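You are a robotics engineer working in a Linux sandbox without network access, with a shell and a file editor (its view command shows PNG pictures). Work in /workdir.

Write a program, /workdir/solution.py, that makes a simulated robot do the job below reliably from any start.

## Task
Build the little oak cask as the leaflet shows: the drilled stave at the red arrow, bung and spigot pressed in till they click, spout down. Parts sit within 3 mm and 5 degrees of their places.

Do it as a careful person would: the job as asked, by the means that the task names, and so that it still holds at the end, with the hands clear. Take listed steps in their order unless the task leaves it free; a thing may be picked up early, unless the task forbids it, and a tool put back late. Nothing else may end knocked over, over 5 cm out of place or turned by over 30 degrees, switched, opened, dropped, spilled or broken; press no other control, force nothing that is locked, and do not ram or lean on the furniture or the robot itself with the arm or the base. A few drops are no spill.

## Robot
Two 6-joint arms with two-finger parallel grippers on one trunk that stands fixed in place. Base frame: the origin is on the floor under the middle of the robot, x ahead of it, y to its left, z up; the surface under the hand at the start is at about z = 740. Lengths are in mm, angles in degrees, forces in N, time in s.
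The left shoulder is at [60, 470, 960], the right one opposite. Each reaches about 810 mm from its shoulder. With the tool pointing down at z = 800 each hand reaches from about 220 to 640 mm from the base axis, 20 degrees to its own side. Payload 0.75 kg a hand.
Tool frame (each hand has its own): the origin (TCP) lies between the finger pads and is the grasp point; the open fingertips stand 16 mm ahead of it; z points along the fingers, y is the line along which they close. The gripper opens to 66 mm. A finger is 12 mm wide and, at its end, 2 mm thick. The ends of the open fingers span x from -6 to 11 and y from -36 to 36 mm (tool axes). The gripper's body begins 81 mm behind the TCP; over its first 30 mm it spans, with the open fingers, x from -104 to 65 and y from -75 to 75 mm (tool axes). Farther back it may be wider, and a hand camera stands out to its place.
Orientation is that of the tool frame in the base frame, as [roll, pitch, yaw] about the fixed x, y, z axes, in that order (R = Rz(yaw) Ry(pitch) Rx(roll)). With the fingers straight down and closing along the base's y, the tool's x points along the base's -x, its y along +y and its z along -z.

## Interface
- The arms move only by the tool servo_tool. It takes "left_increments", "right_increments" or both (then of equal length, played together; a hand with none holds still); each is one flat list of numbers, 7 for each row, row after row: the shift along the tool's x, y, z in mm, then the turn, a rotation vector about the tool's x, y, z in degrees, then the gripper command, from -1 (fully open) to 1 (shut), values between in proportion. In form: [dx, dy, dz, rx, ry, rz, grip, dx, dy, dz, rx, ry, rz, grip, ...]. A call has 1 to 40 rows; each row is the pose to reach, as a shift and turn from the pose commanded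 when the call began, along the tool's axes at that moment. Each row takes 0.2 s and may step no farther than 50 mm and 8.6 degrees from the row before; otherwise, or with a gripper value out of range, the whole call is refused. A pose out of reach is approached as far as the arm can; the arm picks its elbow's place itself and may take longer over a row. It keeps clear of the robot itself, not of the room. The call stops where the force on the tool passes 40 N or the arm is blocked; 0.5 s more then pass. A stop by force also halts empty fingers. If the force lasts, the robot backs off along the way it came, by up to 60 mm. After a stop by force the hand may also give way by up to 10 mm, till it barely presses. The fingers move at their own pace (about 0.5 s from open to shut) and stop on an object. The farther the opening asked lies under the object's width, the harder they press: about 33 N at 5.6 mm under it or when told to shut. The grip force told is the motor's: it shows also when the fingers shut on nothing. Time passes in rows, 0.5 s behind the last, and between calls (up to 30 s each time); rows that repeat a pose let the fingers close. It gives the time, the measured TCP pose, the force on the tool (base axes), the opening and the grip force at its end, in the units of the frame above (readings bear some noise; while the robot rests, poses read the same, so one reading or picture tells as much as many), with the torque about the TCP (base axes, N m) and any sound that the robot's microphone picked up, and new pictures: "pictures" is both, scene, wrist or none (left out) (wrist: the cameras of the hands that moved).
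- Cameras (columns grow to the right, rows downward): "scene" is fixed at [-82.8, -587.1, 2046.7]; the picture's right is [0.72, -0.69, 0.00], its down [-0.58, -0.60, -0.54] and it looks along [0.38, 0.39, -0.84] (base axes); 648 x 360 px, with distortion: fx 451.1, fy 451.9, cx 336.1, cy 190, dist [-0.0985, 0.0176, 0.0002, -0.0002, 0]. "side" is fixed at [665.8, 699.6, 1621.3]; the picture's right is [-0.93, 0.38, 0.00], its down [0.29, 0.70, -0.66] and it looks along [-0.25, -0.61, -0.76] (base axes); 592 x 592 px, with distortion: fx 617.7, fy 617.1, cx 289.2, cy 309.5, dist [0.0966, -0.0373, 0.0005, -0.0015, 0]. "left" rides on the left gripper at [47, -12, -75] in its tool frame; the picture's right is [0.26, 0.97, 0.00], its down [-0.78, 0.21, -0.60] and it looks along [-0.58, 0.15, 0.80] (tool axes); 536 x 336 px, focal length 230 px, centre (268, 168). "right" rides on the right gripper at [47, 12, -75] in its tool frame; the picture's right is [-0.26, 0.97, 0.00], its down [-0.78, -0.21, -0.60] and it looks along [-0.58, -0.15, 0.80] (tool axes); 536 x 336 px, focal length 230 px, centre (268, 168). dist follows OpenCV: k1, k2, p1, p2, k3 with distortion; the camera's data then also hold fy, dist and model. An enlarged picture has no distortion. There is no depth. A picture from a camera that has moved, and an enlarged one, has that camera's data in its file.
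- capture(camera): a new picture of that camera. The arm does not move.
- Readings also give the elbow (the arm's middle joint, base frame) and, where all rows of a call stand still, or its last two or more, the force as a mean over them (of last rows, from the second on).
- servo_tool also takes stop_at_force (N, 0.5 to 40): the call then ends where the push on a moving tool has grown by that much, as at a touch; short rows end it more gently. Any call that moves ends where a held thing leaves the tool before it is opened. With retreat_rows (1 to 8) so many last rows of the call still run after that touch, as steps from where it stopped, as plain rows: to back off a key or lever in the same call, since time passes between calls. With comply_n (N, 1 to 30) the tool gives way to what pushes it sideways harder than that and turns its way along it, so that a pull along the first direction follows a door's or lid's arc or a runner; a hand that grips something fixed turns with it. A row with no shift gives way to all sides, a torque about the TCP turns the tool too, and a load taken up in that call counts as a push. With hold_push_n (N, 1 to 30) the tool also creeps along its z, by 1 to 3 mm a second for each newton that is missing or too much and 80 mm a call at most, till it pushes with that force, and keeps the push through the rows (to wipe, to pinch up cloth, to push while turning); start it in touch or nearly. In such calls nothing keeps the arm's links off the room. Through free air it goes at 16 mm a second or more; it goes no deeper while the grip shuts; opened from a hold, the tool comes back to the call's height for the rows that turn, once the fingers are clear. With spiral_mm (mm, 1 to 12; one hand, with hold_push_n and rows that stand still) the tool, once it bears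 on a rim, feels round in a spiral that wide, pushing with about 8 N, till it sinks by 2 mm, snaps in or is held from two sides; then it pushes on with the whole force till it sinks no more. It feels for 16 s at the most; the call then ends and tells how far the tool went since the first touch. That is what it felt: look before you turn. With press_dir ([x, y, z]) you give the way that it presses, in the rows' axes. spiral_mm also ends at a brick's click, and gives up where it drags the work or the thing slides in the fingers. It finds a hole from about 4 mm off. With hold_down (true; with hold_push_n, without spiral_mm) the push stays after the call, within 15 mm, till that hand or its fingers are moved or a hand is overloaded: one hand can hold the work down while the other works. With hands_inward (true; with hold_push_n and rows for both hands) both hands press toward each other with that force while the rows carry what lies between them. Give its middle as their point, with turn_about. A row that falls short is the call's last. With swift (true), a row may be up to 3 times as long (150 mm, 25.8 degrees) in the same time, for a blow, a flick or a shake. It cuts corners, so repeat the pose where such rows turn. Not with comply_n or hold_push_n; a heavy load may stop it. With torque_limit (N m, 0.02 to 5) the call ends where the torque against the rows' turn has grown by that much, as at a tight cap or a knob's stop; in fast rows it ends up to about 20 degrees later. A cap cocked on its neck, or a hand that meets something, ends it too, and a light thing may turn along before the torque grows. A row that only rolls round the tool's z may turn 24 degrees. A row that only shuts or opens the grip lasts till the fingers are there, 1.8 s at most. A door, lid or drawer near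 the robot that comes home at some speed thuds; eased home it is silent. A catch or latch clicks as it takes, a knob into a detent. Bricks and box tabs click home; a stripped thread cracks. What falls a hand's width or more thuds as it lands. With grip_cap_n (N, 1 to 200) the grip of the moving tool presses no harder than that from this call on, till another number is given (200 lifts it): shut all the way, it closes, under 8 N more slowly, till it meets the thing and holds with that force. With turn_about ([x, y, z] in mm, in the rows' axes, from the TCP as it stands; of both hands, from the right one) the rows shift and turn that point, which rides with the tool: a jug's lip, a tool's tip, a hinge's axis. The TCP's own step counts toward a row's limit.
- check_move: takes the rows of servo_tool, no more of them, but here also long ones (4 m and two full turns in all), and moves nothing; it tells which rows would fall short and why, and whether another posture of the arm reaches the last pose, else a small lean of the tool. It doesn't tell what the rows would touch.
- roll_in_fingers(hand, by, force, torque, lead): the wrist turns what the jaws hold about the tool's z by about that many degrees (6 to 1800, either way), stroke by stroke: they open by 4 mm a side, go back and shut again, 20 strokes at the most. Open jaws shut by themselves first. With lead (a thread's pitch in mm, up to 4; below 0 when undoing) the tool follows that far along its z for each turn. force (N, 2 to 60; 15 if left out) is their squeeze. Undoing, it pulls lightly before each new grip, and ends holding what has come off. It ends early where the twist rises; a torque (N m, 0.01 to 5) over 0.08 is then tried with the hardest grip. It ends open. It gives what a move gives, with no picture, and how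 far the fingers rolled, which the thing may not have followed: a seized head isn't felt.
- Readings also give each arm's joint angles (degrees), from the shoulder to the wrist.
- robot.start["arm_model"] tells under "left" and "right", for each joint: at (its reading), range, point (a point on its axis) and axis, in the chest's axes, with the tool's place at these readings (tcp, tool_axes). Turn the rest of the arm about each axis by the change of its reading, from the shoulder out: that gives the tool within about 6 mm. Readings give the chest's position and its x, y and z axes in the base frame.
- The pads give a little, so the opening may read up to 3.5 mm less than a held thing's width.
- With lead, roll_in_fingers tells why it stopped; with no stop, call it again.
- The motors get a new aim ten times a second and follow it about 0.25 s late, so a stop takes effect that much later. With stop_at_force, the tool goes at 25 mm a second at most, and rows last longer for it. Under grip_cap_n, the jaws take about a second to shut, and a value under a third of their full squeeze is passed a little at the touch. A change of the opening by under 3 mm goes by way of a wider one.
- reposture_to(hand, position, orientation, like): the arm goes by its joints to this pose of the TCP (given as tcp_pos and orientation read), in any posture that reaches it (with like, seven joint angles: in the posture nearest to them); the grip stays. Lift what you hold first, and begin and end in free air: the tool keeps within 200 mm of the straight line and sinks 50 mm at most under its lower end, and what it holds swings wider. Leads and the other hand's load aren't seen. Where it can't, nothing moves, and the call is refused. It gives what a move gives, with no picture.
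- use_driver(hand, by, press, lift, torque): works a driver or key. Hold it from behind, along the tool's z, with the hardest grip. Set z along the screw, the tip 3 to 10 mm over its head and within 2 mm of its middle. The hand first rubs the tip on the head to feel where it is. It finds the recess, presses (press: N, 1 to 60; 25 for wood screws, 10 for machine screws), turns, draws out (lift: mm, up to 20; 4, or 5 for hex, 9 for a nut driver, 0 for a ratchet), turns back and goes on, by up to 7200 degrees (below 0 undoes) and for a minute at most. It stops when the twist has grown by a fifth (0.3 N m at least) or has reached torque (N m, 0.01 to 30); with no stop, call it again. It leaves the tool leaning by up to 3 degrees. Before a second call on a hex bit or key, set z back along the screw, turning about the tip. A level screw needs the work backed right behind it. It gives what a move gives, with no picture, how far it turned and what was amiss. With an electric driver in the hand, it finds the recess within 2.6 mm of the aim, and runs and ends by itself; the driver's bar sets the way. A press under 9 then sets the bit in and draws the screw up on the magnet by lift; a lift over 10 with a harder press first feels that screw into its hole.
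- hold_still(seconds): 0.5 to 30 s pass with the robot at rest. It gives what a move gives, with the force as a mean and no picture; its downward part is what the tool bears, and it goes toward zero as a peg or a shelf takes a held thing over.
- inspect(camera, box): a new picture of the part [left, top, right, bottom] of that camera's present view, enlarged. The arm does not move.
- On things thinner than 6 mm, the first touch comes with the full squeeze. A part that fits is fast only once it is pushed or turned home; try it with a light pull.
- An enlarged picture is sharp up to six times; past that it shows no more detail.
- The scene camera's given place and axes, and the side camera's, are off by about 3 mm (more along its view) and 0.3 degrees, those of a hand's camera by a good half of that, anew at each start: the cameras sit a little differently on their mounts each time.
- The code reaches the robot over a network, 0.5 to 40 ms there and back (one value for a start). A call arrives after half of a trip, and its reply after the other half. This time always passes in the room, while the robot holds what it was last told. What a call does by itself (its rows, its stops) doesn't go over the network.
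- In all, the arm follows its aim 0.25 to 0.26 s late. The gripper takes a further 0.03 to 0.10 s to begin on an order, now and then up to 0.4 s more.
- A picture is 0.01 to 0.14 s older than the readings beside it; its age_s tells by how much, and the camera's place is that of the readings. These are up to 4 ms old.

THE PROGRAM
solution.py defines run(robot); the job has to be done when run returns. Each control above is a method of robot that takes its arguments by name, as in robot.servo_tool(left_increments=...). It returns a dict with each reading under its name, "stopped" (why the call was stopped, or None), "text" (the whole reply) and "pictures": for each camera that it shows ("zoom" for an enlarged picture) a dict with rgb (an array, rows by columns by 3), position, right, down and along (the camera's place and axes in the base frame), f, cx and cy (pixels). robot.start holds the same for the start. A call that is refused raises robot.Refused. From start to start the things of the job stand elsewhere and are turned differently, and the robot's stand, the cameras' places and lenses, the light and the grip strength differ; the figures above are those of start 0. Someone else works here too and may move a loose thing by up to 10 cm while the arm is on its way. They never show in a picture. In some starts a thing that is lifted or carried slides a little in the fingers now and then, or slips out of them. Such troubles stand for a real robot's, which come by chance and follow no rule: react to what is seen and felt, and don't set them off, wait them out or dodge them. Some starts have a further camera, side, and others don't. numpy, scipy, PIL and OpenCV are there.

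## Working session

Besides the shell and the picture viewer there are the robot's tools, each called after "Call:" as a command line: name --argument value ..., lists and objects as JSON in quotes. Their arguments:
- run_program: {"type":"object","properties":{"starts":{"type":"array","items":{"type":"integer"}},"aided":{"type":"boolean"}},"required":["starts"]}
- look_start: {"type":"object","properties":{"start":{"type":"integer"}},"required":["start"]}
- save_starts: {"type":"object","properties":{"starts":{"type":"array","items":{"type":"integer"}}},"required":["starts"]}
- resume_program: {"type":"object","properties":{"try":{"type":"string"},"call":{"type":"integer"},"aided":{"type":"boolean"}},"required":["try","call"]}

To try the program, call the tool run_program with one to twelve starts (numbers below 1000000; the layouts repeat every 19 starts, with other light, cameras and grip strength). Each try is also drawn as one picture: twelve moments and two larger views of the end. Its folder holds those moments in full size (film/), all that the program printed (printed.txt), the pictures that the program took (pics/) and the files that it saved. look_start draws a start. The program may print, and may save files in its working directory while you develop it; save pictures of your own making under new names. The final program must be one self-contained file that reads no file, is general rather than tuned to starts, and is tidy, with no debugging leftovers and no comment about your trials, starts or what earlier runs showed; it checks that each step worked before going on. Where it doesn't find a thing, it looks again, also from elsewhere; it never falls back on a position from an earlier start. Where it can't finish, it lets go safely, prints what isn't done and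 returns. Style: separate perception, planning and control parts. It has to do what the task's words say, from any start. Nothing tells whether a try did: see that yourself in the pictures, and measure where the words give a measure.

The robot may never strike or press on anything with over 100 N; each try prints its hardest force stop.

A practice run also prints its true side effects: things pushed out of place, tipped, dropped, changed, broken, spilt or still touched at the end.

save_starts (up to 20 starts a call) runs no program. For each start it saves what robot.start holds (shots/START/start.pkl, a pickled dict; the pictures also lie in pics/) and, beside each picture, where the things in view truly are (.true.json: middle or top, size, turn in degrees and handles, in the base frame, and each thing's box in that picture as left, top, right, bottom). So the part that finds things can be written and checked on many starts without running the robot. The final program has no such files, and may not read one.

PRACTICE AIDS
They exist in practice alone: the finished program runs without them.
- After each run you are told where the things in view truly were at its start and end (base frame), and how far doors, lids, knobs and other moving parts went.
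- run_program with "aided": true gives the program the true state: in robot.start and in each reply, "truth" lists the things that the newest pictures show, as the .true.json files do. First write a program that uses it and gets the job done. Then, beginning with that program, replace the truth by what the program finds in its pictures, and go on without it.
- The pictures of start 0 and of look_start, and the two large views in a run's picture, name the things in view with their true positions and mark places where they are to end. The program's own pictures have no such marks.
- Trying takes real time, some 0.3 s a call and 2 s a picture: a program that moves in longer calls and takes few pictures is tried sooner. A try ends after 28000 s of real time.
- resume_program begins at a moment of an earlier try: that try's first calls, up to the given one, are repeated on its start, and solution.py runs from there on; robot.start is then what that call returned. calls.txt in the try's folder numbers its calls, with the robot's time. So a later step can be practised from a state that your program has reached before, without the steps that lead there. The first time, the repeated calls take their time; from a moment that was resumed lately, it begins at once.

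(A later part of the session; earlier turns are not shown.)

```bash
cd /workdir && cat src/i_eyes.py
```

```text
# ======================================================================================
# Looking: choosing pictures, and keeping the world up to date with them.
# ======================================================================================

# Zones of the table, as their corners in the kit's frame.
LEFT_ZONE, RIGHT_ZONE = np.array([[-235, 70], [235, 530]]), np.array([[-215, -440], [150, -80]])
HOLDER_ZONE, MIDDLE_ZONE = np.array([[-240, 110], [-100, 250]]), np.array([[-240, -140], [190, 140]])
REST_ZONE = np.array([[-200, -55], [-95, 55]])
WIDE_ZONES = (MIDDLE_ZONE, np.array([[-240, 0], [280, 600]]), np.array([[-240, -560], [280, 0]]))
USUAL_ZONES = {"stave": LEFT_ZONE, "tap stave": LEFT_ZONE, "stick": HOLDER_ZONE, "bung": HOLDER_ZONE,
               "spigot": REST_ZONE, "lid": RIGHT_ZONE, **dict.fromkeys(HOOPS, RIGHT_ZONE)}
HOMES = {"stick": pose(STICK_HOLDER), "bung": pose([-160, 187.1, -17.8]), "spigot": pose(SPIGOT_REST)}
LEAST_SCORES = {"stick": 20, "bung": 12, "spigot": 15, "lid": 40, **dict.fromkeys(HOOPS, 40)}
# The least score, share and lead of a fit that is believed.
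AS_EXPECTED, CLEARLY, BEYOND_DOUBT = (2.0, 0.45, 0.0), (8.0, 0.45, 1.5), (12.0, 0.5, 2.0)
PLAIN_SCORE = 22
IN_A_NEW_GRIP = doubt([2.5, 1.2, 2.5], 4.5)
# How far from a part, and how steeply from above, a hand's camera looks at it.
CLOSE_UP = (170, 280), (10, 85)


def within(zone, point):
    return ((point[:2] > zone[0]) & (point[:2] < zone[1])).all()


def spots_on(thing, centre=None, reach=60, most=24):
    """Some edge points of a thing: all over it, or near a point."""
    points = apply(thing.pose, thing.shape.points)
    if centre is not None:
        away = norm(points - centre)
        points = points[away < max(reach, away.min() + 15)]
    return points[::len(points) // most + 1]


def flat_between(stave, tool, opening):
    """The poses in which a held stave would lie flat against the pads, the nearest to its supposed pose first."""
    pads, closing, across = pose(apply(tool, PAD)), tool[:3, 1], stave.pose[:3, int(opening > EDGEWISE)]
    flats = [pads @ turn(angle(side, closing) * unit(np.cross(side, closing))) @ inv(pads) @ stave.pose
             for side in sorted((across, -across), key=lambda side: -side @ closing) if angle(side, closing) < 110]
    return [pose(closing * ((pads - flat)[:3, 3] @ closing)) @ flat for flat in flats]


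def ways_to_hang(thing, tool, opening):
    """Poses that a held part can slip into: swung about the line between the pads; a stave, also flat against them."""
    pads, closing = pose(apply(tool, PAD)), tool[:3, 1]
    starts = flat_between(thing, tool, opening) if "stave" in thing.name else []
    if not starts or gap(starts[0], thing.pose)[1] > 10:
        starts.append(thing.pose)
    return [pads @ turn(swing * closing) @ inv(pads) @ start for start in starts for swing in range(-110, 111, 10)]


def hand_near(point):
    return "left" if point[1] > 0 else "right"


def first_finds(studies, count):
    """The first so many views that showed a thing, allowing for two that didn't."""
    return list(itertools.islice(filter(None, itertools.islice(studies, count + 2)), count))


class Eyes:
    def __init__(self, mover):
        self.mover, self.planner, self.world = mover, mover.planner, mover.world
        self.fixed = [name for name in FIXED_CAMERAS if name in self.world.mounts]

    def look(self, camera, things=(), around=None, **search):
        """Take a picture and measure the kit and these things. Returns the view and all that was found."""
        view = self.mover.picture(camera, around)
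        found = [self.world.kit] if self.world.measure(camera, view, self.world.kit, enough=(30, 0.52)) else []
        return view, found + [thing for thing in things if self.world.measure(camera, view, thing, **search)]

    def look_closely(self, camera, things, spots, **search):
        """The same with an enlarged picture of the spots; no picture is taken if the camera can't show them."""
        outlook = self.mover.outlook(camera)
        shown = spots[outlook.shows(spots, self.world.things)]
        if len(shown) < 3 or (camera in HANDS and norm(shown - outlook.eye).min() > 400):
            return None, []
        return self.look(camera, things, np.vstack([shown, ball(shown.mean(0), 55)]), **search)

    def find_near(self, camera, view, thing, leeway):
        """Seek a thing in a view that should show it well, farther from its supposed place than its doubt allows."""
        if view.shows(spots_on(thing, most=60), self.world.things).mean() < 0.2:
            return None
        self.world.loosen(thing, leeway)
        fit = self.world.measure(camera, view, thing, BEYOND_DOUBT, samples=5000)
        if not fit:
            self.world.loosen(thing, -leeway)
        return fit or (thing.holder and self.find_swung(camera, view, thing))

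    def find_swung(self, camera, view, thing):
        """Seek a held part wherever it can have slipped to between the pads."""
        world, tool, fits = self.world, self.world.tool(thing.holder), []
        others = [other for other in world.things if other is not thing]
        for at in ways_to_hang(thing, tool, world.opening[thing.holder]):
            spread = hinged(doubt(4, 4), apply(at, thing.shape.centre) - apply(tool, PAD))
            fits.append(locate([view], Body("", thing.shape, at), spread, others, 2, 500))
        best = max(fits, key=lambda fit: fit.score)
        if best.score < PLAIN_SCORE or best.share < 0.52:
            return None
        world.put(thing, best.pose, IN_A_NEW_GRIP, thing.holder)
        return world.measure(camera, view, thing, AS_EXPECTED) or best

    def glance(self, hand, thing, sure, **search):
        """Measure a held part from where a hand is; unless it shows plainly, allow that it has swung."""
        view = self.look(hand)[0]
        fit = self.world.measure(hand, view, thing, sure, **search)
        is_plain = fit and (fit.score > PLAIN_SCORE or "stave" not in thing.name)
        return fit if is_plain else self.find_swung(hand, view, thing) or fit

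    def _move_to_see(self, hand, spots, known, distances, elevations, avoid):
        world, planner = self.world, self.planner
        opening = world.opening[hand] if world.held_by(hand) else FULL_OPENING
        for attempt in range(4):
            if attempt == 2:
                self.mover.make_way(hand)
            scenery = [thing for thing in world.things if thing.holder != hand] + world.arm(OTHER[hand])
            found = planner.viewpoint(hand, spots, known, scenery, planner.surroundings(hand) + list(avoid),
                                      distances, elevations, opening)
            route = planner.route(hand, found[0], opening) if found and found[1] > 0 else None
            if route is not None:
                self.mover.travel(hand, route, None if world.held_by(hand) else opening)
                return True
        return False

    def tour(self, hand, spots, distances, elevations, avoid=(), known=0.1):
        """Bring a hand's camera to one viewpoint after another, each adding most to what is known of the spots.

        The more is known of them at first, the less a view of a few new spots counts against a view of many.
        """
        known = np.tile(known * np.eye(3), (len(spots), 1, 1))
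        while self._move_to_see(hand, spots, known, distances, elevations, avoid):
            outlook = self.mover.outlook(hand)
            known += bearing_information(outlook.eye, spots) * outlook.shows(spots, self.world.things)[:, None, None]
            yield

    def studies(self, thing, hand, spots, hosts=(), avoid=(), may_have_moved=True):
        """Measure a thing from ever new viewpoints; yields each view in the kit's frame, or None if it isn't found."""
        leeway = doubt(4, 5)
        for _ in self.tour(hand, spots, *CLOSE_UP, avoid, 0.7):
            whole, found = self.look(hand, [thing], sure=CLEARLY)
            if thing not in found and may_have_moved and self.find_near(hand, whole, thing, leeway):
                found.append(thing)
            close, also = self.look_closely(hand, [*hosts, thing], spots, sure=AS_EXPECTED if thing in found else CLEARLY)
            if thing in found + also:
                yield (close or whole).seen_from(self.world.kit.pose)
            else:
                leeway = doubt(8, 12)
                yield None

    def watch(self, thing, seat, spots, hosts=()):
        """Measure a held part in one camera after another, till its tip's place is well known.

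        Returns whether any camera found it.
        """
        seen = False
        for camera in (OTHER[thing.holder], *reversed(self.fixed), thing.holder):
            seen |= thing in self.look_closely(camera, [*hosts, thing], spots)[1]
            if seen and self.world.doubt_between(thing, seat.tip, seat.host) < 0.4:
                break
        return seen

    def find_in_hand(self, thing):
        """Measure how a part sits in the hand; if need be, hold it up in the middle. Returns whether it was found."""
        hand = thing.holder

        def is_found():
            return bool(self.glance(hand, thing, CLEARLY, samples=5000)
                        or first_finds(self.studies(thing, OTHER[hand], spots_on(thing)), 1))

        is_at_the_cask = norm(self.world.on_kit(thing.pose)[:2, 3]) < 85
        if not is_at_the_cask and is_found():
            return True
        self.mover.park(OTHER[hand])
        self.mover.go(hand, SHOWING[hand])
        return is_found()

    def others_on_kit(self, thing):
        back = inv(self.world.kit.pose)
        return [other.moved(back) for other in self.world.things if other is not thing]

    def check_ends(self, thing, views):
        """Turn a part over or end for end if the views, in the kit's frame, show it so. Returns whether they do."""
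        world, shape, others, fits = self.world, thing.shape, self.others_on_kit(thing), []
        if shape not in LOOK_ALIKES or not views:
            return False
        for at in world.on_kit(thing.pose) @ LOOK_ALIKES[shape]:
            fit = locate(views, Body("", shape, at), doubt(3, 3), others, 2, 400)
            fits.append(replace(fit, score=fit.score + shade_score(views, Body("", shape, fit.pose), others)))
        best = max(fits, key=lambda fit: fit.score)
        if best.score < 1.05 * fits[0].score + 4:
            return False
        world.put(thing, world.kit.pose @ best.pose, doubt(2, 2), thing.holder)
        return True

    def _views_at_hand(self, spots, cameras):
        looks = [self.look_closely(camera, (), spots) for camera in cameras]
        return [view.seen_from(self.world.kit.pose) for view, found in looks if found]

    def _views_around(self, spots, count):
        return [view for hand in HANDS for _ in itertools.islice(self.tour(hand, spots, (200, 300), (10, 70)), count)
                for view in self._views_at_hand(spots, [hand])]

    def _fit_in_seat(self, seat, views):
        """The best pose, in the kit's frame, for a part that is in its seat or caught on its way there."""
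        others, shape = self.others_on_kit(seat.thing), seat.thing.shape
        lever = self.world.on_kit(seat.at(0))[:3, :3] @ (shape.centre - seat.tip)
        spread = doubt([1.5, 1.5, 3], [3, 3, 1]) if seat.has_play else hinged(doubt(1.8, 3), lever)
        fits = []
        for height in seat.perches:
            fits.append(locate(views, Body("", shape, self.world.on_kit(seat.at(height))), spread, others, 2, 600))
            if fits[0].share > 0.6 and fits[0].score > 45:
                break
        return max(fits, key=lambda fit: fit.score)

    def examine(self, seat):
        """Measure the part that has been let go at a seat; with more views unless it is plainly home."""
        thing, world = seat.thing, self.world
        spots = np.vstack([spots_on(Body("", thing.shape, seat.at(height))) for height in (0, seat.perches[-1])])
        views = self._views_at_hand(spots, (*HANDS, *self.fixed))
        fit = self._fit_in_seat(seat, views)
        if len(views) < 2 or fit.share < 0.5 or not seat.is_home(world.kit.pose @ fit.pose):
            fit = self._fit_in_seat(seat, views + self._views_around(spots, 1))
        if fit.share >= 0.35:
            world.put(thing, world.kit.pose @ fit.pose, fit.spread + doubt(0.3, 0.3))
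        elif not seat.clicking or not first_finds(self.studies(thing, hand_near(thing.centre), spots, seat.loose_hosts), 2):
            raise Lost(thing)

    def review(self, seats):
        """Those of the filled seats whose parts now seem to be out of place."""
        spots = np.vstack([spots_on(seat.thing, most=8) for seat in seats])
        views = self._views_around(spots, 2) + self._views_at_hand(spots, self.fixed)

        def is_amiss(seat):
            fit = self._fit_in_seat(seat, views)
            at = self.world.kit.pose @ fit.pose
            return fit.in_sight > 40 and (fit.share < 0.35 or not seat.is_home(at, 0.8) or seat.is_off_centre(at))

        return list(filter(is_amiss, seats))


class Scout:
    """Finds the kit and the parts whose places aren't known."""

    def __init__(self, eyes):
        self.eyes, self.mover, self.planner, self.world = eyes, eyes.mover, eyes.planner, eyes.world
        self.searches = Counter()

    def get_bearings(self):
        """Find the kit and the leaflet, and learn how each arm differs from its readings."""
        world, mover = self.world, self.mover
        for hand in HANDS:
            world.measure_fingers(hand, mover.picture(hand))
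            mover.regain_aim(hand)
            mover.follow(hand, REST[hand])
        table = apply(IN_FRONT, box(-240, 330, -450, 450, TABLE_LEVEL, 10))
        views = [(camera, mover.picture(camera, table)) for camera in self.eyes.fixed]
        if not [1 for camera, view in views if world.measure(camera, view, world.kit, samples=8000)]:
            raise Setback("the kit isn't to be seen")
        if not world.named("leaflet"):
            leaflet = world.add("leaflet", LEAFLET, world.kit.pose @ pose([190, 0, TABLE_LEVEL]),
                                doubt([20, 35, 2], [0.3, 1.5, 9]))
            world.measure(*views[0], leaflet)
        base = spots_on(world.kit, world.kit.pose[:3, 3], 120)
        for hand in HANDS:
            found = 0
            for _ in itertools.islice(self.eyes.tour(hand, base, (270, 360), (45, 85)), 5):
                view = mover.picture(hand)
                world.measure_fingers(hand, view)
                found += bool(world.measure(hand, view, world.kit, (30, 0.4, 5), samples=5000))
                if found == 2:
                    break
            mover.park(hand)
        return True

    def _gather_views(self, zone, count):
        """Views of a zone from several sides, in the kit's frame."""
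        world, eyes = self.world, self.eyes
        hand = hand_near(apply(world.kit.pose, np.r_[zone.mean(0), 0]))
        self.mover.park(OTHER[hand])
        spots = np.stack(np.meshgrid(*np.linspace(*zone, 9).T), -1).reshape(-1, 2)
        spots = apply(world.kit.pose, np.c_[spots, floor_heights(spots) + 30])
        around, views = spots if np.ptp(zone, axis=0).max() < 200 else None, []
        for _ in itertools.islice(eyes.tour(hand, spots, (240, 380), (50, 88)), count + 2):
            view, found = eyes.look(hand, around=around)
            views += [view.seen_from(world.kit.pose)] if found else []
            if len(views) == count:
                break
        self.mover.park(hand)
        return views + [eyes.look(camera, around=spots)[0].seen_from(world.kit.pose) for camera in eyes.fixed]

    def lacking(self, name):
        """How many parts of this name are nowhere in the world; the tap stave counts as a stave."""
        if "stave" in name:
            return 10 - len(self.world.named("stave") + self.world.named("tap stave"))
        return 1 - len(self.world.named(name))

    def _check_known(self, zone, views):
        """Correct the leaflet; correct or forget the loose parts in a zone. Returns all things, in the kit's frame."""
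        world = self.world
        bodies = {thing: thing.moved(inv(world.kit.pose)) for thing in world.things}
        for thing, body in list(bodies.items()):
            others = [other for other in bodies.values() if other is not body]
            if thing.name == "leaflet":
                fit = locate(views, body, doubt([10, 10, 2], [0.3, 1, 4]), others, samples=3000)
                is_there, is_gone = fit.score > 60 and fit.share > 0.55, False
            elif thing.name in KINDS and not thing.seated and within(zone, body.centre):
                fit = refine(views, body, doubt(2, 2), others)
                is_there, is_gone = fit.share >= 0.42, fit.share < 0.42 and fit.in_sight > 20
            else:
                continue
            if is_there:
                body.pose = fit.pose
                world.put(thing, world.kit.pose @ fit.pose, fit.spread + doubt(1, 1))
            if is_gone:
                world.forget(thing)
                del bodies[thing]
        return bodies.values()

    def take_stock(self, zone, names, count, last_places=()):
        """Look over a zone: check the loose parts known there, and seek the lacking ones of these names."""
        world, views = self.world, self._gather_views(zone, count)
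        search = Search(views, self._check_known(zone, views))

        def add(name, fit):
            thing = world.add(name, KINDS[name].shape, world.kit.pose @ fit.pose, fit.spread + doubt(1, 1))
            if name == "stave":
                thing.drilled = drilled_score(views, fit.pose, search.known)
            else:
                search.explain(Body(name, thing.shape, fit.pose))

        def near_last_places(shape):
            return [locate(views, Body("", shape, at), doubt(10, 10), search.known, samples=6000).pose for at in last_places]

        for name in [name for name in HOMES if name in names and self.lacking(name)]:
            fit = search.fit(KINDS[name].shape, HOMES[name])
            if fit.score > LEAST_SCORES[name] and fit.share > 0.5:
                add(name, fit)
        if any("stave" in name for name in names) and self.lacking("stave"):
            for fit in search.staves(self.lacking("stave"), near_last_places(STAVE)):
                add("stave", fit)
        for name in [name for name in names if name in LEAST_SCORES and self.lacking(name)]:
            shape = KINDS[name].shape
            nearby = near_last_places(shape) + ([HOMES[name]] if name in HOMES else [])
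            fits = [search.fit(shape, at) for at in (*nearby, *search.resting(shape, KINDS[name].rests, zone))]
            if name in HOOPS:
                fits = [fit for fit in fits if hoop_metal(views, Body(name, shape, fit.pose), search.known) == name]
            best = max(fits, key=lambda fit: fit.score, default=None)
            if best and best.score > LEAST_SCORES[name]:
                add(name, best)

    def survey(self):
        """The first look over the whole table."""
        self.take_stock(RIGHT_ZONE, ["lid", *HOOPS], 4)
        self.take_stock(LEFT_ZONE, ["stick", "stave"], 8)
        self.planner.unseen_height = 12
        self.take_stock(HOLDER_ZONE, ["stick", "bung"], 3)
        self.take_stock(REST_ZONE, ["spigot"], 2)
        return True

    def seek(self, name):
        """Look for a part where it usually is; when asked again, in one wider zone after another."""
        zones = (USUAL_ZONES[name], *WIDE_ZONES)
        self.searches[name] += 1
        self.take_stock(zones[(self.searches[name] - 1) % len(zones)], [name], 6)

    def seek_around(self, thing):
        """Give up what was known of a part, and look for it around its last place."""
        at = self.world.on_kit(thing.pose)
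        self.world.forget(thing)
        zone = np.clip(apply(at, thing.shape.centre)[:2] + [[-150], [150]], *WORK_SPACE[:, :2])
        self.take_stock(zone, [thing.name], 5, [at])

    def find_tap_stave(self):
        """Look closely at the staves, the likeliest first, till one shows the tap hole."""
        eyes = self.eyes
        for thing in sorted(self.world.named("stave"), key=lambda thing: -thing.drilled):
            views = first_finds(eyes.studies(thing, hand_near(thing.centre), spots_on(thing, apply(thing.pose, TAP_HOLE))), 2)
            eyes.check_ends(thing, views)
            thing.drilled = drilled_score(views, self.world.on_kit(thing.pose), [thing.moved(inv(self.world.kit.pose)),
                                                                                 *eyes.others_on_kit(thing)])
            if thing.drilled > 5:
                thing.name, thing.shape = "tap stave", TAP_STAVE
                return
```

```bash
cd /workdir && cat src/j_skills.py
```

```text
# ======================================================================================
# Control: taking a part up, passing it on, seating it, pressing on it and laying it down.
# ======================================================================================

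AFTER_A_CARRY = doubt([1.2, 0.4, 1.2], [1, 2, 1])
AFTER_A_TOUCH = doubt([0.3, 0.15, 0.3], [0.3, 0.6, 0.3])
SEATING_FORCES, KEEPING_FORCE, SCOOPING_FORCE, DRAGGING_FORCE, MOST_FORCE = (5, 9, 13), 1.0, 1.5, 4.0, 28
MOST_PECKS, MOST_NUDGES = 24, 7


class Hands:
    def __init__(self, eyes):
        self.eyes, self.mover, self.world = eyes, eyes.mover, eyes.world

    def grip_on(self, thing):
        """The grip by which a part is held now."""
        hand = thing.holder
        return Grip(inv(thing.pose) @ self.world.tool(hand), self.world.opening[hand] + 1.5, hand=hand)

    def arm_at(self, hand, tools, opening):
        """The room that an arm needs for these poses of its tool."""
        return [body.grown(ARM_MARGIN / 2) for tool in tools
                for body in arm_bodies(hand, *self.world.reach(hand, self.world.posture(hand, tool)), opening)]

    def _close_on(self, thing, grip):
        """Come to a grip from a stand-off, looking on the way, and shut the fingers."""
        hand, world, mover = grip.hand, self.world, self.mover

        def tool_at(distance):
            tool = thing.pose @ grip.pose
            return pose(distance * (-tool[:3, 2] if grip.way_out is None else grip.way_out)) @ tool

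        if not thing.holder:
            mover.make_room(hand, tool_at(STAND_OFF), tool_at(0))
        mover.go_to(hand, tool_at(STAND_OFF), FULL_OPENING)
        planned = tool_at(0)
        world.loosen(thing, doubt(1.5, 1.5))
        if thing.holder and not self.eyes.glance(hand, thing, AS_EXPECTED):
            raise Lost(thing)
        if not thing.holder and thing not in self.eyes.look(hand, [thing], sure=AS_EXPECTED)[1]:
            raise Setback(f"the {thing.name} isn't to be seen")
        if lie_apart(planned, tool_at(0), *((15, 12) if thing.holder else (5, 6))):
            raise Setback(f"the {thing.name} has shifted")
        mover.slide(hand, tool_at(22), opening=grip.opening)
        self.eyes.look(hand, [thing])
        if gap(tool_at(22), world.tool(hand))[0] > 2.5:
            mover.land(hand, tool_at(40), tool_at(22))
        mover.slide(hand, tool_at(0), pace=8, in_touch=True)
        if hand_clearance(tool_at(0)[None], grip.opening, mover.planner.room([thing])[:1])[0] < 1 + 2 * (grip.family < 0):
            self._scoop(grip, tool_at(0))
        if not self._shut(grip):
            self._let_go_of(grip, tool_at(STAND_OFF))
            raise Lost(thing, "wasn't gripped as planned")

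    def _scoop(self, grip, tool):
        """Narrow the fingers with their tips on the floor, so that they get as far under the part as they can."""
        self.mover.lean(grip.hand, tool, apply(tool, TIP * Z), -SCOOPING_FORCE * Z)
        for opening in np.arange(grip.width + 3, grip.opening - 3, 5)[::-1]:
            self.mover.grip(grip.hand, opening)

    def _shut(self, grip):
        """Returns whether the fingers hold as planned; if they pull the part from the other hand, any hold will do."""
        try:
            width = self.mover.grip(grip.hand, SHUT)
        except Lost:
            return self.mover.grip(grip.hand, SHUT) > EMPTY
        return min(grip.width - 5, 5) < width < max(grip.width + 5, 42 * (grip.family < 0))

    def _let_go_of(self, grip, stand_off):
        self.mover.ease(grip.hand)
        self.mover.grip(grip.hand, max(grip.opening, self.world.opening[grip.hand] + 6))
        self.mover.back_off(grip.hand, (stand_off - self.world.tool(grip.hand))[:3, 3])

    def take(self, thing, grip):
        hand, world = grip.hand, self.world
        self._close_on(thing, grip)
        start = world.tool(hand)
        askew = np.abs(grip.pose[:3, 1]).max() < 0.999 and grip.family < 0
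        has_rolled = "stave" in thing.name and world.opening[hand] < EDGEWISE < grip.width
        likely = flat_between(thing, start, world.opening[hand])[0] if has_rolled else thing.pose
        world.put(thing, likely, IN_A_NEW_GRIP + (askew or has_rolled) * doubt(2, 8), hand)
        self.mover.back_off(hand, 30 * Z)
        if (world.tool(hand) - start)[2, 3] < 20 and self.mover.force(hand) < 14:
            self.mover.back_off(hand, 32 * Z)
        if (world.tool(hand) - start)[2, 3] < 16:
            self.mover.slide(hand, start, pace=6, in_touch=True)
            world.put(thing, thing.pose, doubt(3, 3))
            self._let_go_of(grip, pose(STAND_OFF * grip.way_out) @ start)
            raise Lost(thing, "doesn't come up")
        if not self.eyes.find_in_hand(thing):
            raise Lost(thing)

    def pass_on(self, thing, taker, meeting):
        """Give a part from the hand that holds it to the other."""
        giver, world, mover = thing.holder, self.world, self.mover
        tool = meeting @ inv(thing.pose) @ world.tool(giver)
        mover.make_room(giver, tool)
        mover.go_to(giver, tool)
        world.loosen(thing, AFTER_A_CARRY)
        if not self.eyes.glance(giver, thing, AS_EXPECTED) and not self.eyes.find_in_hand(thing):
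            raise Lost(thing)
        if lie_apart(meeting @ taker.pose, thing.pose @ taker.pose, 25, 14):
            raise Setback(f"the {thing.name} has slid in the fingers")
        self._close_on(thing, replace(taker, opening=min(taker.width + 18, FULL_OPENING)))
        world.put(thing, thing.pose, IN_A_NEW_GRIP, taker.hand)
        if world.opening[giver] > EMPTY:
            mover.grip(giver, world.opening[giver] + 16)
        mover.back_off(giver, -STAND_OFF * world.tool(giver)[:3, 2])
        if thing in self.eyes.look(giver, [thing], sure=CLEARLY)[1]:
            self.eyes.look(taker.hand, [thing])
        elif not self.eyes.find_in_hand(thing):
            raise Lost(thing)

    def lay_down(self, thing, tool):
        """Lower a held part till the tool has this pose, and let it go."""
        hand, world, mover = thing.holder, self.world, self.mover
        mover.make_room(hand, tool)
        mover.go_to(hand, pose(50 * Z) @ tool)
        mover.slide(hand, tool, pace=6, in_touch=True)
        mover.grip(hand, world.opening[hand] + 14)
        world.put(thing, thing.pose, doubt(4, 6))
        mover.back_off(hand, STAND_OFF * unit(Z / 2 - tool[:3, 2]))

    def slide_to_middle(self, hand, seat):
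        """Centre a part that has play in its seat, and that the hand has hold of, by sight."""
        thing, world, offset = seat.thing, self.world, 0 * X
        for attempt in range(MOST_NUDGES):
            world.put(thing, pose(offset / 2) @ thing.pose, doubt([2, 2, 0.3], 0.2))
            looks = [self.eyes.look_closely(camera, [thing], spots_on(thing), sure=CLEARLY)
                     for camera in (OTHER[hand], *self.eyes.fixed)]
            offset = (seat.at(0) - thing.pose)[:3, 3] * [1, 1, 0]
            if not any(thing in found for _, found in looks) or norm(offset) < 0.8 + 0.12 * attempt:
                return
            self.mover.lean(hand, pose(offset) @ world.tool(hand), thing.centre, KEEPING_FORCE * seat.inward)

    def centre(self, seat, grip):
        """Take hold of a part in its seat, centre it and let it go again."""
        thing, tool = seat.thing, seat.thing.pose @ grip.pose
        avoid = self.arm_at(grip.hand, (tool, pose(STAND_OFF * grip.way_out) @ tool), FULL_OPENING)
        first_finds(self.eyes.studies(thing, OTHER[grip.hand], spots_on(thing), avoid=avoid), 1)
        self._close_on(thing, grip)
        try:
            self.slide_to_middle(grip.hand, seat)
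        finally:
            self._let_go_of(grip, pose(STAND_OFF * grip.way_out) @ self.world.tool(grip.hand))

    def _come_to_touch(self, thing, touch, short):
        """Bring shut fingertips so far short of a touch, looking on the way. Returns the tool's pose at the touch."""
        hand, mover, way = touch.hand, self.mover, thing.pose[:3, :3] @ touch.way

        def tool_at(distance, back=0.0):
            return pose(-distance * way) @ thing.pose @ touch.pose @ pose(-back * Z)

        mover.make_room(hand, tool_at(14, STAND_OFF), tool_at(0))
        mover.go_to(hand, tool_at(14, STAND_OFF), FULL_OPENING)
        self.eyes.look(hand, [thing])
        mover.grip(hand, SHUT)
        mover.slide(hand, tool_at(14))
        self.eyes.look(hand)
        mover.land(hand, tool_at(14), tool_at(short))
        return tool_at(0)

    def press(self, thing, touch, forces):
        """Press on a part harder and harder, unless the work gives way. Returns whether it has clicked."""
        hand, world, mover = touch.hand, self.world, self.mover
        tool, clicks = self._come_to_touch(thing, touch, 3), mover.clicks
        point, (way, shift) = apply(thing.pose, touch.point), [touch.way, touch.shift] @ thing.pose[:3, :3].T
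        mover.lean(hand, tool, point, forces[0] * way)
        for force in forces:
            has_given_way = (world.tool(hand) - pose(shift) @ tool)[:3, 3] @ way > 8
            if (mover.clicks > clicks or has_given_way or mover.force(hand) > MOST_FORCE
                    or not mover.lean(hand, pose(shift) @ tool, point, force * way)):
                break
        mover.ease(hand)
        mover.back_off(hand, -14 * way)
        mover.back_off(hand, -STAND_OFF * world.tool(hand)[:3, 2])
        world.put(thing, pose(0.7 * shift) @ thing.pose, doubt(2, 2))
        return mover.clicks > clicks

    def shove(self, thing, touch):
        """Set the fingertips down beside a lying part and push it along, as far as it goes lightly."""
        hand, world, mover = touch.hand, self.world, self.mover
        tool, shift = self._come_to_touch(thing, touch, 0), thing.pose[:3, :3] @ touch.shift
        try:
            for goal in pose(np.outer([0.35, 0.7, 1], shift)) @ tool:
                mover.slide(hand, goal, pace=5, in_touch=True)
                if gap(goal, world.tool(hand))[0] > 9:
                    break
        finally:
            gone = (world.tool(hand) - tool)[:3, 3] * [1, 1, 0]
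            likely = shoved(world, thing, apply(thing.pose, touch.point)[None], gone[None])[0]
            world.put(thing, likely, doubt([8, 8, 3], [4, 4, 9]))
            mover.back_off(hand, 0.6 * STAND_OFF * unit(Z - 0.5 * tool[:3, 2]) - 5 * unit(shift))

    def drag(self, thing, touch):
        """Press the fingertips lightly on top of a lying part and draw it along."""
        hand, world, mover = touch.hand, self.world, self.mover
        tool, shift = self._come_to_touch(thing, touch, 4), thing.pose[:3, :3] @ touch.shift
        point = apply(thing.pose, touch.point)
        mover.lean(hand, tool, point, -DRAGGING_FORCE * Z)
        start = world.tool(hand)
        for goal in pose(np.outer([0.35, 0.7, 1], shift)) @ tool:
            has_run = mover.lean(hand, goal, point, DRAGGING_FORCE * (0.4 * unit(shift) - Z))
            if not has_run or gap(goal, world.tool(hand))[0] > 9:
                break
        gone = (world.tool(hand) - start)[:3, 3] * [1, 1, 0]
        world.put(thing, pose(0.9 * gone) @ thing.pose, doubt([8, 8, 2], [4, 4, 7]))
        mover.back_off(hand, 0.6 * STAND_OFF * unit(Z - 0.5 * tool[:3, 2]))


class Insertion:
    """Brings a held part into its seat: by sight up to the mouth, and from there by touch."""

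    def __init__(self, hands, thing, seat, placing):
        self.hands, self.eyes, self.mover, self.world = hands, hands.eyes, hands.mover, hands.world
        self.thing, self.seat, self.placing, self.hand = thing, seat, placing, thing.holder
        self.hosts = seat.loose_hosts
        self.studies, self.clicks_before = iter(()), self.mover.clicks

    def run(self, has_failed_before):
        """Returns whether the part went in and has been let go."""
        seat = self.seat
        views = self.line_up()
        if (has_failed_before or seat.clicking) and self.eyes.check_ends(self.thing, views):
            raise Setback(f"the {self.thing.name} is the other way round")
        if self.enter():
            if seat.has_play or (self.press_home() if seat.clicking else self.ease_home()):
                self.let_go()
                return True
            self.mover.ease(self.hand)
            self.mover.back_off(self.hand, -(seat.engage + 6 - self.height()) * seat.inward)
        self.mover.slide(self.hand, self.tool_at(seat.engage + 20, 1))
        return False

    @property
    def has_clicked(self):
        return bool(self.seat.clicking) and self.mover.clicks > self.clicks_before

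    def tool_at(self, height, aside=0.0):
        return self.seat.at(height, aside) @ self.placing.spin @ inv(self.thing.pose) @ self.world.tool(self.hand)

    @property
    def tip(self):
        return apply(self.thing.pose, self.seat.tip)

    @property
    def spots(self):
        return np.vstack([spots_on(self.thing, self.tip), spots_on(self.thing, most=6)])

    @property
    def tip_doubt(self):
        return self.world.doubt_between(self.thing, self.seat.tip, self.seat.host)

    def second_looks(self, avoid):
        """Studies of the part where it is when the first of them is asked for."""
        yield from self.eyes.studies(self.thing, OTHER[self.hand], self.spots, self.hosts, avoid, may_have_moved=False)

    def watch(self):
        """Measure the part; if no camera finds it, allow that it has slid; if doubt is left, look from elsewhere."""
        thing, seat = self.thing, self.seat
        seen = self.eyes.watch(thing, seat, self.spots, self.hosts)
        if not seen:
            self.world.loosen(thing, AFTER_A_CARRY)
            seen = self.eyes.watch(thing, seat, self.spots, self.hosts)
        is_sure = seen and self.tip_doubt < 1.2 + 0.8 * seat.has_play
        return is_sure or bool(first_finds(self.studies, 1)) or seen

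    def height(self):
        """How far the part is short of its seat; a wide part, at its hindmost side."""
        short, _, slant = self.seat.miss(self.thing.pose)
        return short + self.seat.has_play * 50 * np.sin(np.radians(slant))

    def watch_after_touch(self):
        """Returns whether the part's place is known again."""
        self.world.jog(self.hand)
        self.world.loosen(self.thing, AFTER_A_TOUCH)
        return self.watch() and self.tip_doubt < 3

    def line_up(self):
        """Hold the part before its seat, and measure it there with the other hand's camera. Returns the views."""
        thing, seat, hand, world = self.thing, self.seat, self.hand, self.world
        start, end = self.tool_at(seat.engage + 20, 1), self.tool_at(self.placing.short)
        later = (self.tool_at(seat.engage + 13), end, pose(STAND_OFF * self.placing.way_out) @ end)
        self.mover.make_room(hand, start, *later)
        self.mover.go_to(hand, start)
        world.loosen(thing, AFTER_A_CARRY)
        avoid = self.hands.arm_at(hand, later, self.placing.opening)
        at_mouth = apply(seat.at(seat.engage + 4) @ self.placing.spin @ inv(thing.pose), spots_on(thing, self.tip, 25, 8))
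        views = first_finds(self.eyes.studies(thing, OTHER[hand], np.vstack([self.spots, at_mouth]), self.hosts, avoid), 2)
        self.studies = self.second_looks(avoid)
        if not views and not self.watch():
            raise Lost(thing)
        if lie_apart(start, self.tool_at(seat.engage + 20, 1), 9, 6):
            raise Setback(f"the {thing.name} has slid in the fingers")
        return views

    def stray(self, attempt):
        """Where to aim beside the hole: against the way that a blocked tip skids, and more at random each time."""
        inward = self.seat.inward
        skid = self.mover.give(self.hand, self.tip, -inward) @ self.mover.slopes(self.hand, self.tip)
        skid = (skid - inward * (skid @ inward)) / abs(skid @ inward)
        dither = np.cross(inward, self.eyes.planner.random.normal(size=3)) * min(0.12 * attempt, 1.1)
        return 0 * X if self.seat.has_play and attempt < 6 else dither - skid / max(norm(skid), 0.7)

    def hover(self, stray):
        """Come to rest just before the mouth, near enough to its line."""
        engage = self.seat.engage
        for _ in range(4):
            self.mover.land(self.hand, self.tool_at(engage + 13, 0.15), pose(stray) @ self.tool_at(engage + 3.5))
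            if not self.watch():
                self.mover.slide(self.hand, self.tool_at(engage + 20, 1))
                raise Lost(self.thing)
            if self.seat.miss(pose(-stray) @ self.thing.pose)[1] < 2:
                return

    def enter(self):
        """Peck at the hole till the part is in; one that has play must be centred as well. Returns whether it is."""
        seat, hand, mover = self.seat, self.hand, self.mover
        bottom = self.placing.short or -1.5
        depth = bottom if seat.has_play else max(seat.engage - 6, bottom)
        inside, blocked = seat.engage - min(3, (seat.engage - depth) / 3), 0
        for attempt in range(MOST_PECKS):
            stray = self.stray(attempt)
            self.hover(stray)
            mover.slide(hand, pose(stray) @ self.tool_at(depth), pace=3, in_touch=True)
            reached = seat.miss(self.thing.pose)[0]
            if reached < seat.engage - 1:
                if not seat.has_play:
                    mover.lean(hand, self.tool_at(depth), self.tip, 3 * seat.inward)
                is_in = self.has_clicked or (self.watch_after_touch() and self.height() < inside)
                if is_in and (not seat.has_play or seat.miss(self.thing.pose)[1] < 1.3 + attempt / 5):
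                    return True
            mover.slide(hand, self.tool_at(seat.engage + 6), pace=6, in_touch=True)
            self.world.loosen(self.thing, AFTER_A_TOUCH)
            blocked += reached > seat.engage + 2
            if blocked > 4:
                break
            if attempt % 4 == 3:
                next(self.studies, None)
        return False

    def is_in_line(self):
        """Whether the tip is where the hole would keep it."""
        short, aside, _ = self.seat.miss(self.thing.pose)
        return -4 < short < self.seat.engage - 2 and aside < 4

    def lean(self, force):
        """Push the part toward the place where it is let go. Returns whether more force may be tried."""
        has_run = self.mover.lean(self.hand, self.tool_at(self.placing.short), self.tip, force * self.seat.inward)
        if not self.has_clicked:
            self.watch_after_touch()
        return has_run and (self.has_clicked or self.is_in_line()) and self.mover.force(self.hand) < MOST_FORCE

    def ease_home(self):
        """Lean on a loose part only while it sinks. Returns whether it would drop home if it were let go."""
        for force in (0, *SEATING_FORCES[:2])[not self.placing.short:]:
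            before = self.height()
            if before < self.placing.short + 1.5 or not self.lean(force) or (force and self.height() > before - 0.7):
                break
        return self.height() < 4 or self.is_in_line()

    def press_home(self):
        """Lean harder and harder till the part clicks, and once more. Returns whether it would stay if let go."""
        for force in self.seat.clicking:
            is_last = self.has_clicked
            if not self.lean(force) or is_last:
                break
        return self.has_clicked or (self.is_in_line() and self.height() < self.seat.engage / 2)

    def let_go(self):
        """Open the hand and draw it back.

        A part that has clicked is pressed a little till it is free; if it is fast in another part,
        which the pressing has dragged aside, that one is centred again first.
        """
        hand, seat, world, mover = self.hand, self.seat, self.world, self.mover
        if self.has_clicked:
            mover.lean(hand, world.tool(hand), self.tip, KEEPING_FORCE * seat.inward)
            if seat.on:
                self.hands.slide_to_middle(hand, seat.on)
        elif not seat.has_play:
            mover.ease(hand)
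        mover.grip(hand, self.placing.opening)
        world.put(self.thing, seat.at(0) @ self.placing.spin, doubt(2, 2))
        seat.thing = self.thing
        mover.back_off(hand, STAND_OFF * self.placing.way_out)
        seat.has_clicked = self.has_clicked
```

```bash
cd /workdir && nproc && uptime && for d in runs/032_start1* runs/033* runs/034*; do echo $d $(ls $d | tr '\n' ' ') $(stat -c '%y' $d/calls.txt | cut -c12-19) first pic $(ls -tr $d/pics | head -1 | xargs -I{} stat -c '%y' $d/pics/{} | cut -c12-19) last pic $(ls -t $d/pics | head -1 | xargs -I{} stat -c '%y' $d/pics/{} | cut -c12-19) calls $(wc -l < $d/calls.txt); done; df -h /workdir | tail -1; ps aux --sort=-%cpu | head -5
```

```text
2
 15:21:09 up  3:49,  0 users,  load average: 0.17, 0.17, 0.15
runs/032_start100 calls.txt film film.png pics printed.txt solution.py 00:00:00 first pic 00:00:00 last pic 00:00:00 calls 1101
runs/032_start101 calls.txt film film.png pics printed.txt solution.py 00:00:00 first pic 00:00:00 last pic 00:00:00 calls 989
runs/032_start102 calls.txt film film.png pics printed.txt solution.py 00:00:00 first pic 00:00:00 last pic 00:00:00 calls 1054
runs/032_start103 calls.txt film film.png pics printed.txt solution.py 00:00:00 first pic 00:00:00 last pic 00:00:00 calls 1034
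runs/032_start104 calls.txt film film.png pics printed.txt solution.py 00:00:00 first pic 00:00:00 last pic 00:00:00 calls 1012
runs/032_start105 calls.txt film film.png pics printed.txt solution.py 00:00:00 first pic 00:00:00 last pic 00:00:00 calls 1116
runs/032_start106 calls.txt film film.png pics printed.txt solution.py 00:00:00 first pic 00:00:00 last pic 00:00:00 calls 996
runs/032_start107 calls.txt film film.png pics printed.txt solution.py 00:00:00 first pic 00:00:00 last pic 00:00:00 calls 950
runs/032_start108 calls.txt film film.png pics printed.txt solution.py 00:00:00 first pic 00:00:00 last pic 00:00:00 calls 1792
runs/032_start109 calls.txt film film.png pics printed.txt solution.py 00:00:00 first pic 00:00:00 last pic 00:00:00 calls 1281
runs/033_start105 calls.txt ck0064.pkl ck0077.pkl ck0102.pkl ck0117.pkl ck0145.pkl ck0149.pkl ck0172.pkl film film.png log.txt moves.txt paths.txt pics printed.txt solution.py start.pkl v001.pkl v002.pkl v003.pkl v004.pkl v005.pkl v006.pkl v007.pkl v008.pkl v009.pkl v010.pkl v011.pkl v012.pkl v013.pkl v014.pkl v015.pkl v016.pkl v017.pkl v018.pkl v019.pkl v020.pkl v021.pkl v022.pkl v023.pkl v024.pkl v025.pkl v026.pkl v027.pkl v028.pkl v029.pkl v030.pkl v031.pkl v032.pkl v033.pkl v034.pkl v035.pkl v036.pkl v037.pkl v038.pkl v039.pkl v040.pkl v041.pkl v042.pkl v043.pkl v044.pkl v045.pkl v046.pkl v047.pkl v048.pkl v049.pkl v050.pkl v051.pkl v052.pkl v053.pkl v054.pkl v055.pkl v056.pkl v057.pkl v058.pkl v059.pkl v060.pkl v061.pkl v062.pkl v063.pkl v064.pkl v065.pkl v066.pkl v067.pkl v068.pkl v069.pkl v070.pkl v071.pkl v072.pkl v073.pkl v074.pkl v075.pkl v076.pkl v077.pkl v078.pkl v079.pkl v080.pkl v081.pkl v082.pkl v083.pkl v084.pkl v085.pkl 00:00:00 first pic 00:00:00 last pic 00:00:00 calls 172
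runs/033_start108 calls.txt ck0064.pkl ck0078.pkl ck0085.pkl ck0106.pkl film film.png log.txt moves.txt paths.txt pics printed.txt solution.py start.pkl v001.pkl v002.pkl v003.pkl v004.pkl v005.pkl v006.pkl v007.pkl v008.pkl v009.pkl v010.pkl v011.pkl v012.pkl v013.pkl v014.pkl v015.pkl v016.pkl v017.pkl v018.pkl v019.pkl v020.pkl v021.pkl v022.pkl v023.pkl v024.pkl v025.pkl v026.pkl v027.pkl v028.pkl v029.pkl v030.pkl v031.pkl v032.pkl v033.pkl v034.pkl v035.pkl v036.pkl v037.pkl v038.pkl v039.pkl v040.pkl v041.pkl v042.pkl v043.pkl v044.pkl v045.pkl v046.pkl v047.pkl v048.pkl v049.pkl v050.pkl v051.pkl v052.pkl v053.pkl 00:00:00 first pic 00:00:00 last pic 00:00:00 calls 106
runs/034_start105 calls.txt ck0052.pkl ck0080.pkl ck0097.pkl ck0120.pkl film film.png log.txt moves.txt paths.txt pics printed.txt solution.py start.pkl v001.pkl v002.pkl v003.pkl v004.pkl v005.pkl v006.pkl v007.pkl v008.pkl v009.pkl v010.pkl v011.pkl v012.pkl v013.pkl v014.pkl v015.pkl v016.pkl v017.pkl v018.pkl v019.pkl v020.pkl v021.pkl v022.pkl v023.pkl v024.pkl v025.pkl v026.pkl v027.pkl v028.pkl v029.pkl v030.pkl v031.pkl v032.pkl v033.pkl v034.pkl v035.pkl v036.pkl v037.pkl v038.pkl v039.pkl v040.pkl v041.pkl v042.pkl v043.pkl v044.pkl v045.pkl v046.pkl v047.pkl v048.pkl v049.pkl v050.pkl v051.pkl v052.pkl v053.pkl v054.pkl v055.pkl v056.pkl v057.pkl 00:00:00 first pic 00:00:00 last pic 00:00:00 calls 120
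runs/034_start108 calls.txt ck0051.pkl ck0066.pkl ck0071.pkl ck0079.pkl ck0097.pkl ck0102.pkl ck0119.pkl film film.png log.txt moves.txt paths.txt pics printed.txt solution.py start.pkl v001.pkl v002.pkl v003.pkl v004.pkl v005.pkl v006.pkl v007.pkl v008.pkl v009.pkl v010.pkl v011.pkl v012.pkl v013.pkl v014.pkl v015.pkl v016.pkl v017.pkl v018.pkl v019.pkl v020.pkl v021.pkl v022.pkl v023.pkl v024.pkl v025.pkl v026.pkl v027.pkl v028.pkl v029.pkl v030.pkl v031.pkl v032.pkl v033.pkl v034.pkl v035.pkl v036.pkl v037.pkl v038.pkl v039.pkl v040.pkl v041.pkl v042.pkl v043.pkl v044.pkl v045.pkl v046.pkl v047.pkl v048.pkl v049.pkl v050.pkl v051.pkl v052.pkl 00:00:00 first pic 00:00:00 last pic 00:00:00 calls 119
/dev/vda        252G  8.4G   73G  11% /
USER       PID %CPU %MEM    VSZ   RSS TTY      STAT START   TIME COMMAND
agent     5658  2.9  0.0   5632  2796 ?        S    15:21   0:00 bash /dev/fd/3
root         1  0.6  0.3  66452 13980 ?        S<Ll 11:31   1:33 /process_api --firecracker-init --addr 0.0.0.0:2024 --max-ws-buffer-size 32768 --block-local-connections --log-vsock-port 5002 --control-vsock-port 5001 --listen-vsock-port 2024 --tcp-readiness-only --auth-required
root       437  0.5  0.0      0     0 ?        I    11:31   1:09 [kdamond.0]
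```

```bash
cd /workdir && cp -r src old/src18 && cat src/*.py > solution.py && cp solution.py old/solution_035.py && python -m py_compile solution.py && wc -l solution.py && grep -n "open(\|cfg\|truth\|pickle\|savefig\|imwrite\|print(" solution.py; python -m pyflakes solution.py 2>&1 | head; head -40 solution.py
```

```text
3434 solution.py
3394:                print(f"Setback: {setback}.")
3434:    print("Not done: " + ", ".join(undone) + "." if undone else "The cask is built.")
python3.13: No module named pyflakes
import copy
import itertools
from collections import Counter
from contextlib import contextmanager
from dataclasses import dataclass, field, replace
from functools import cached_property

import cv2
import numpy as np
from scipy.linalg import block_diag
from scipy.sparse.csgraph import dijkstra
from scipy.spatial import ConvexHull, cKDTree
from scipy.spatial.transform import Rotation

# ======================================================================================
# Geometry. Lengths are in mm and angles in degrees; a pose is a 4 x 4 matrix.
# ======================================================================================

X, Y, Z = np.eye(3)


def norm(v):
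    return np.linalg.norm(v, axis=-1)


def dot(a, b):
    return np.einsum("...i,...i->...", a, b)


def unit(v):
    v = np.asarray(v, float)
    return v / np.maximum(norm(v), 1e-12)[..., None]


def rot(vector):
    """The rotation matrix of a rotation vector, or one for each of several."""
    vector = np.array(vector, float)
    return Rotation.from_rotvec(vector.reshape(-1, 3), degrees=True).as_matrix().reshape(vector.shape + (3,))
```

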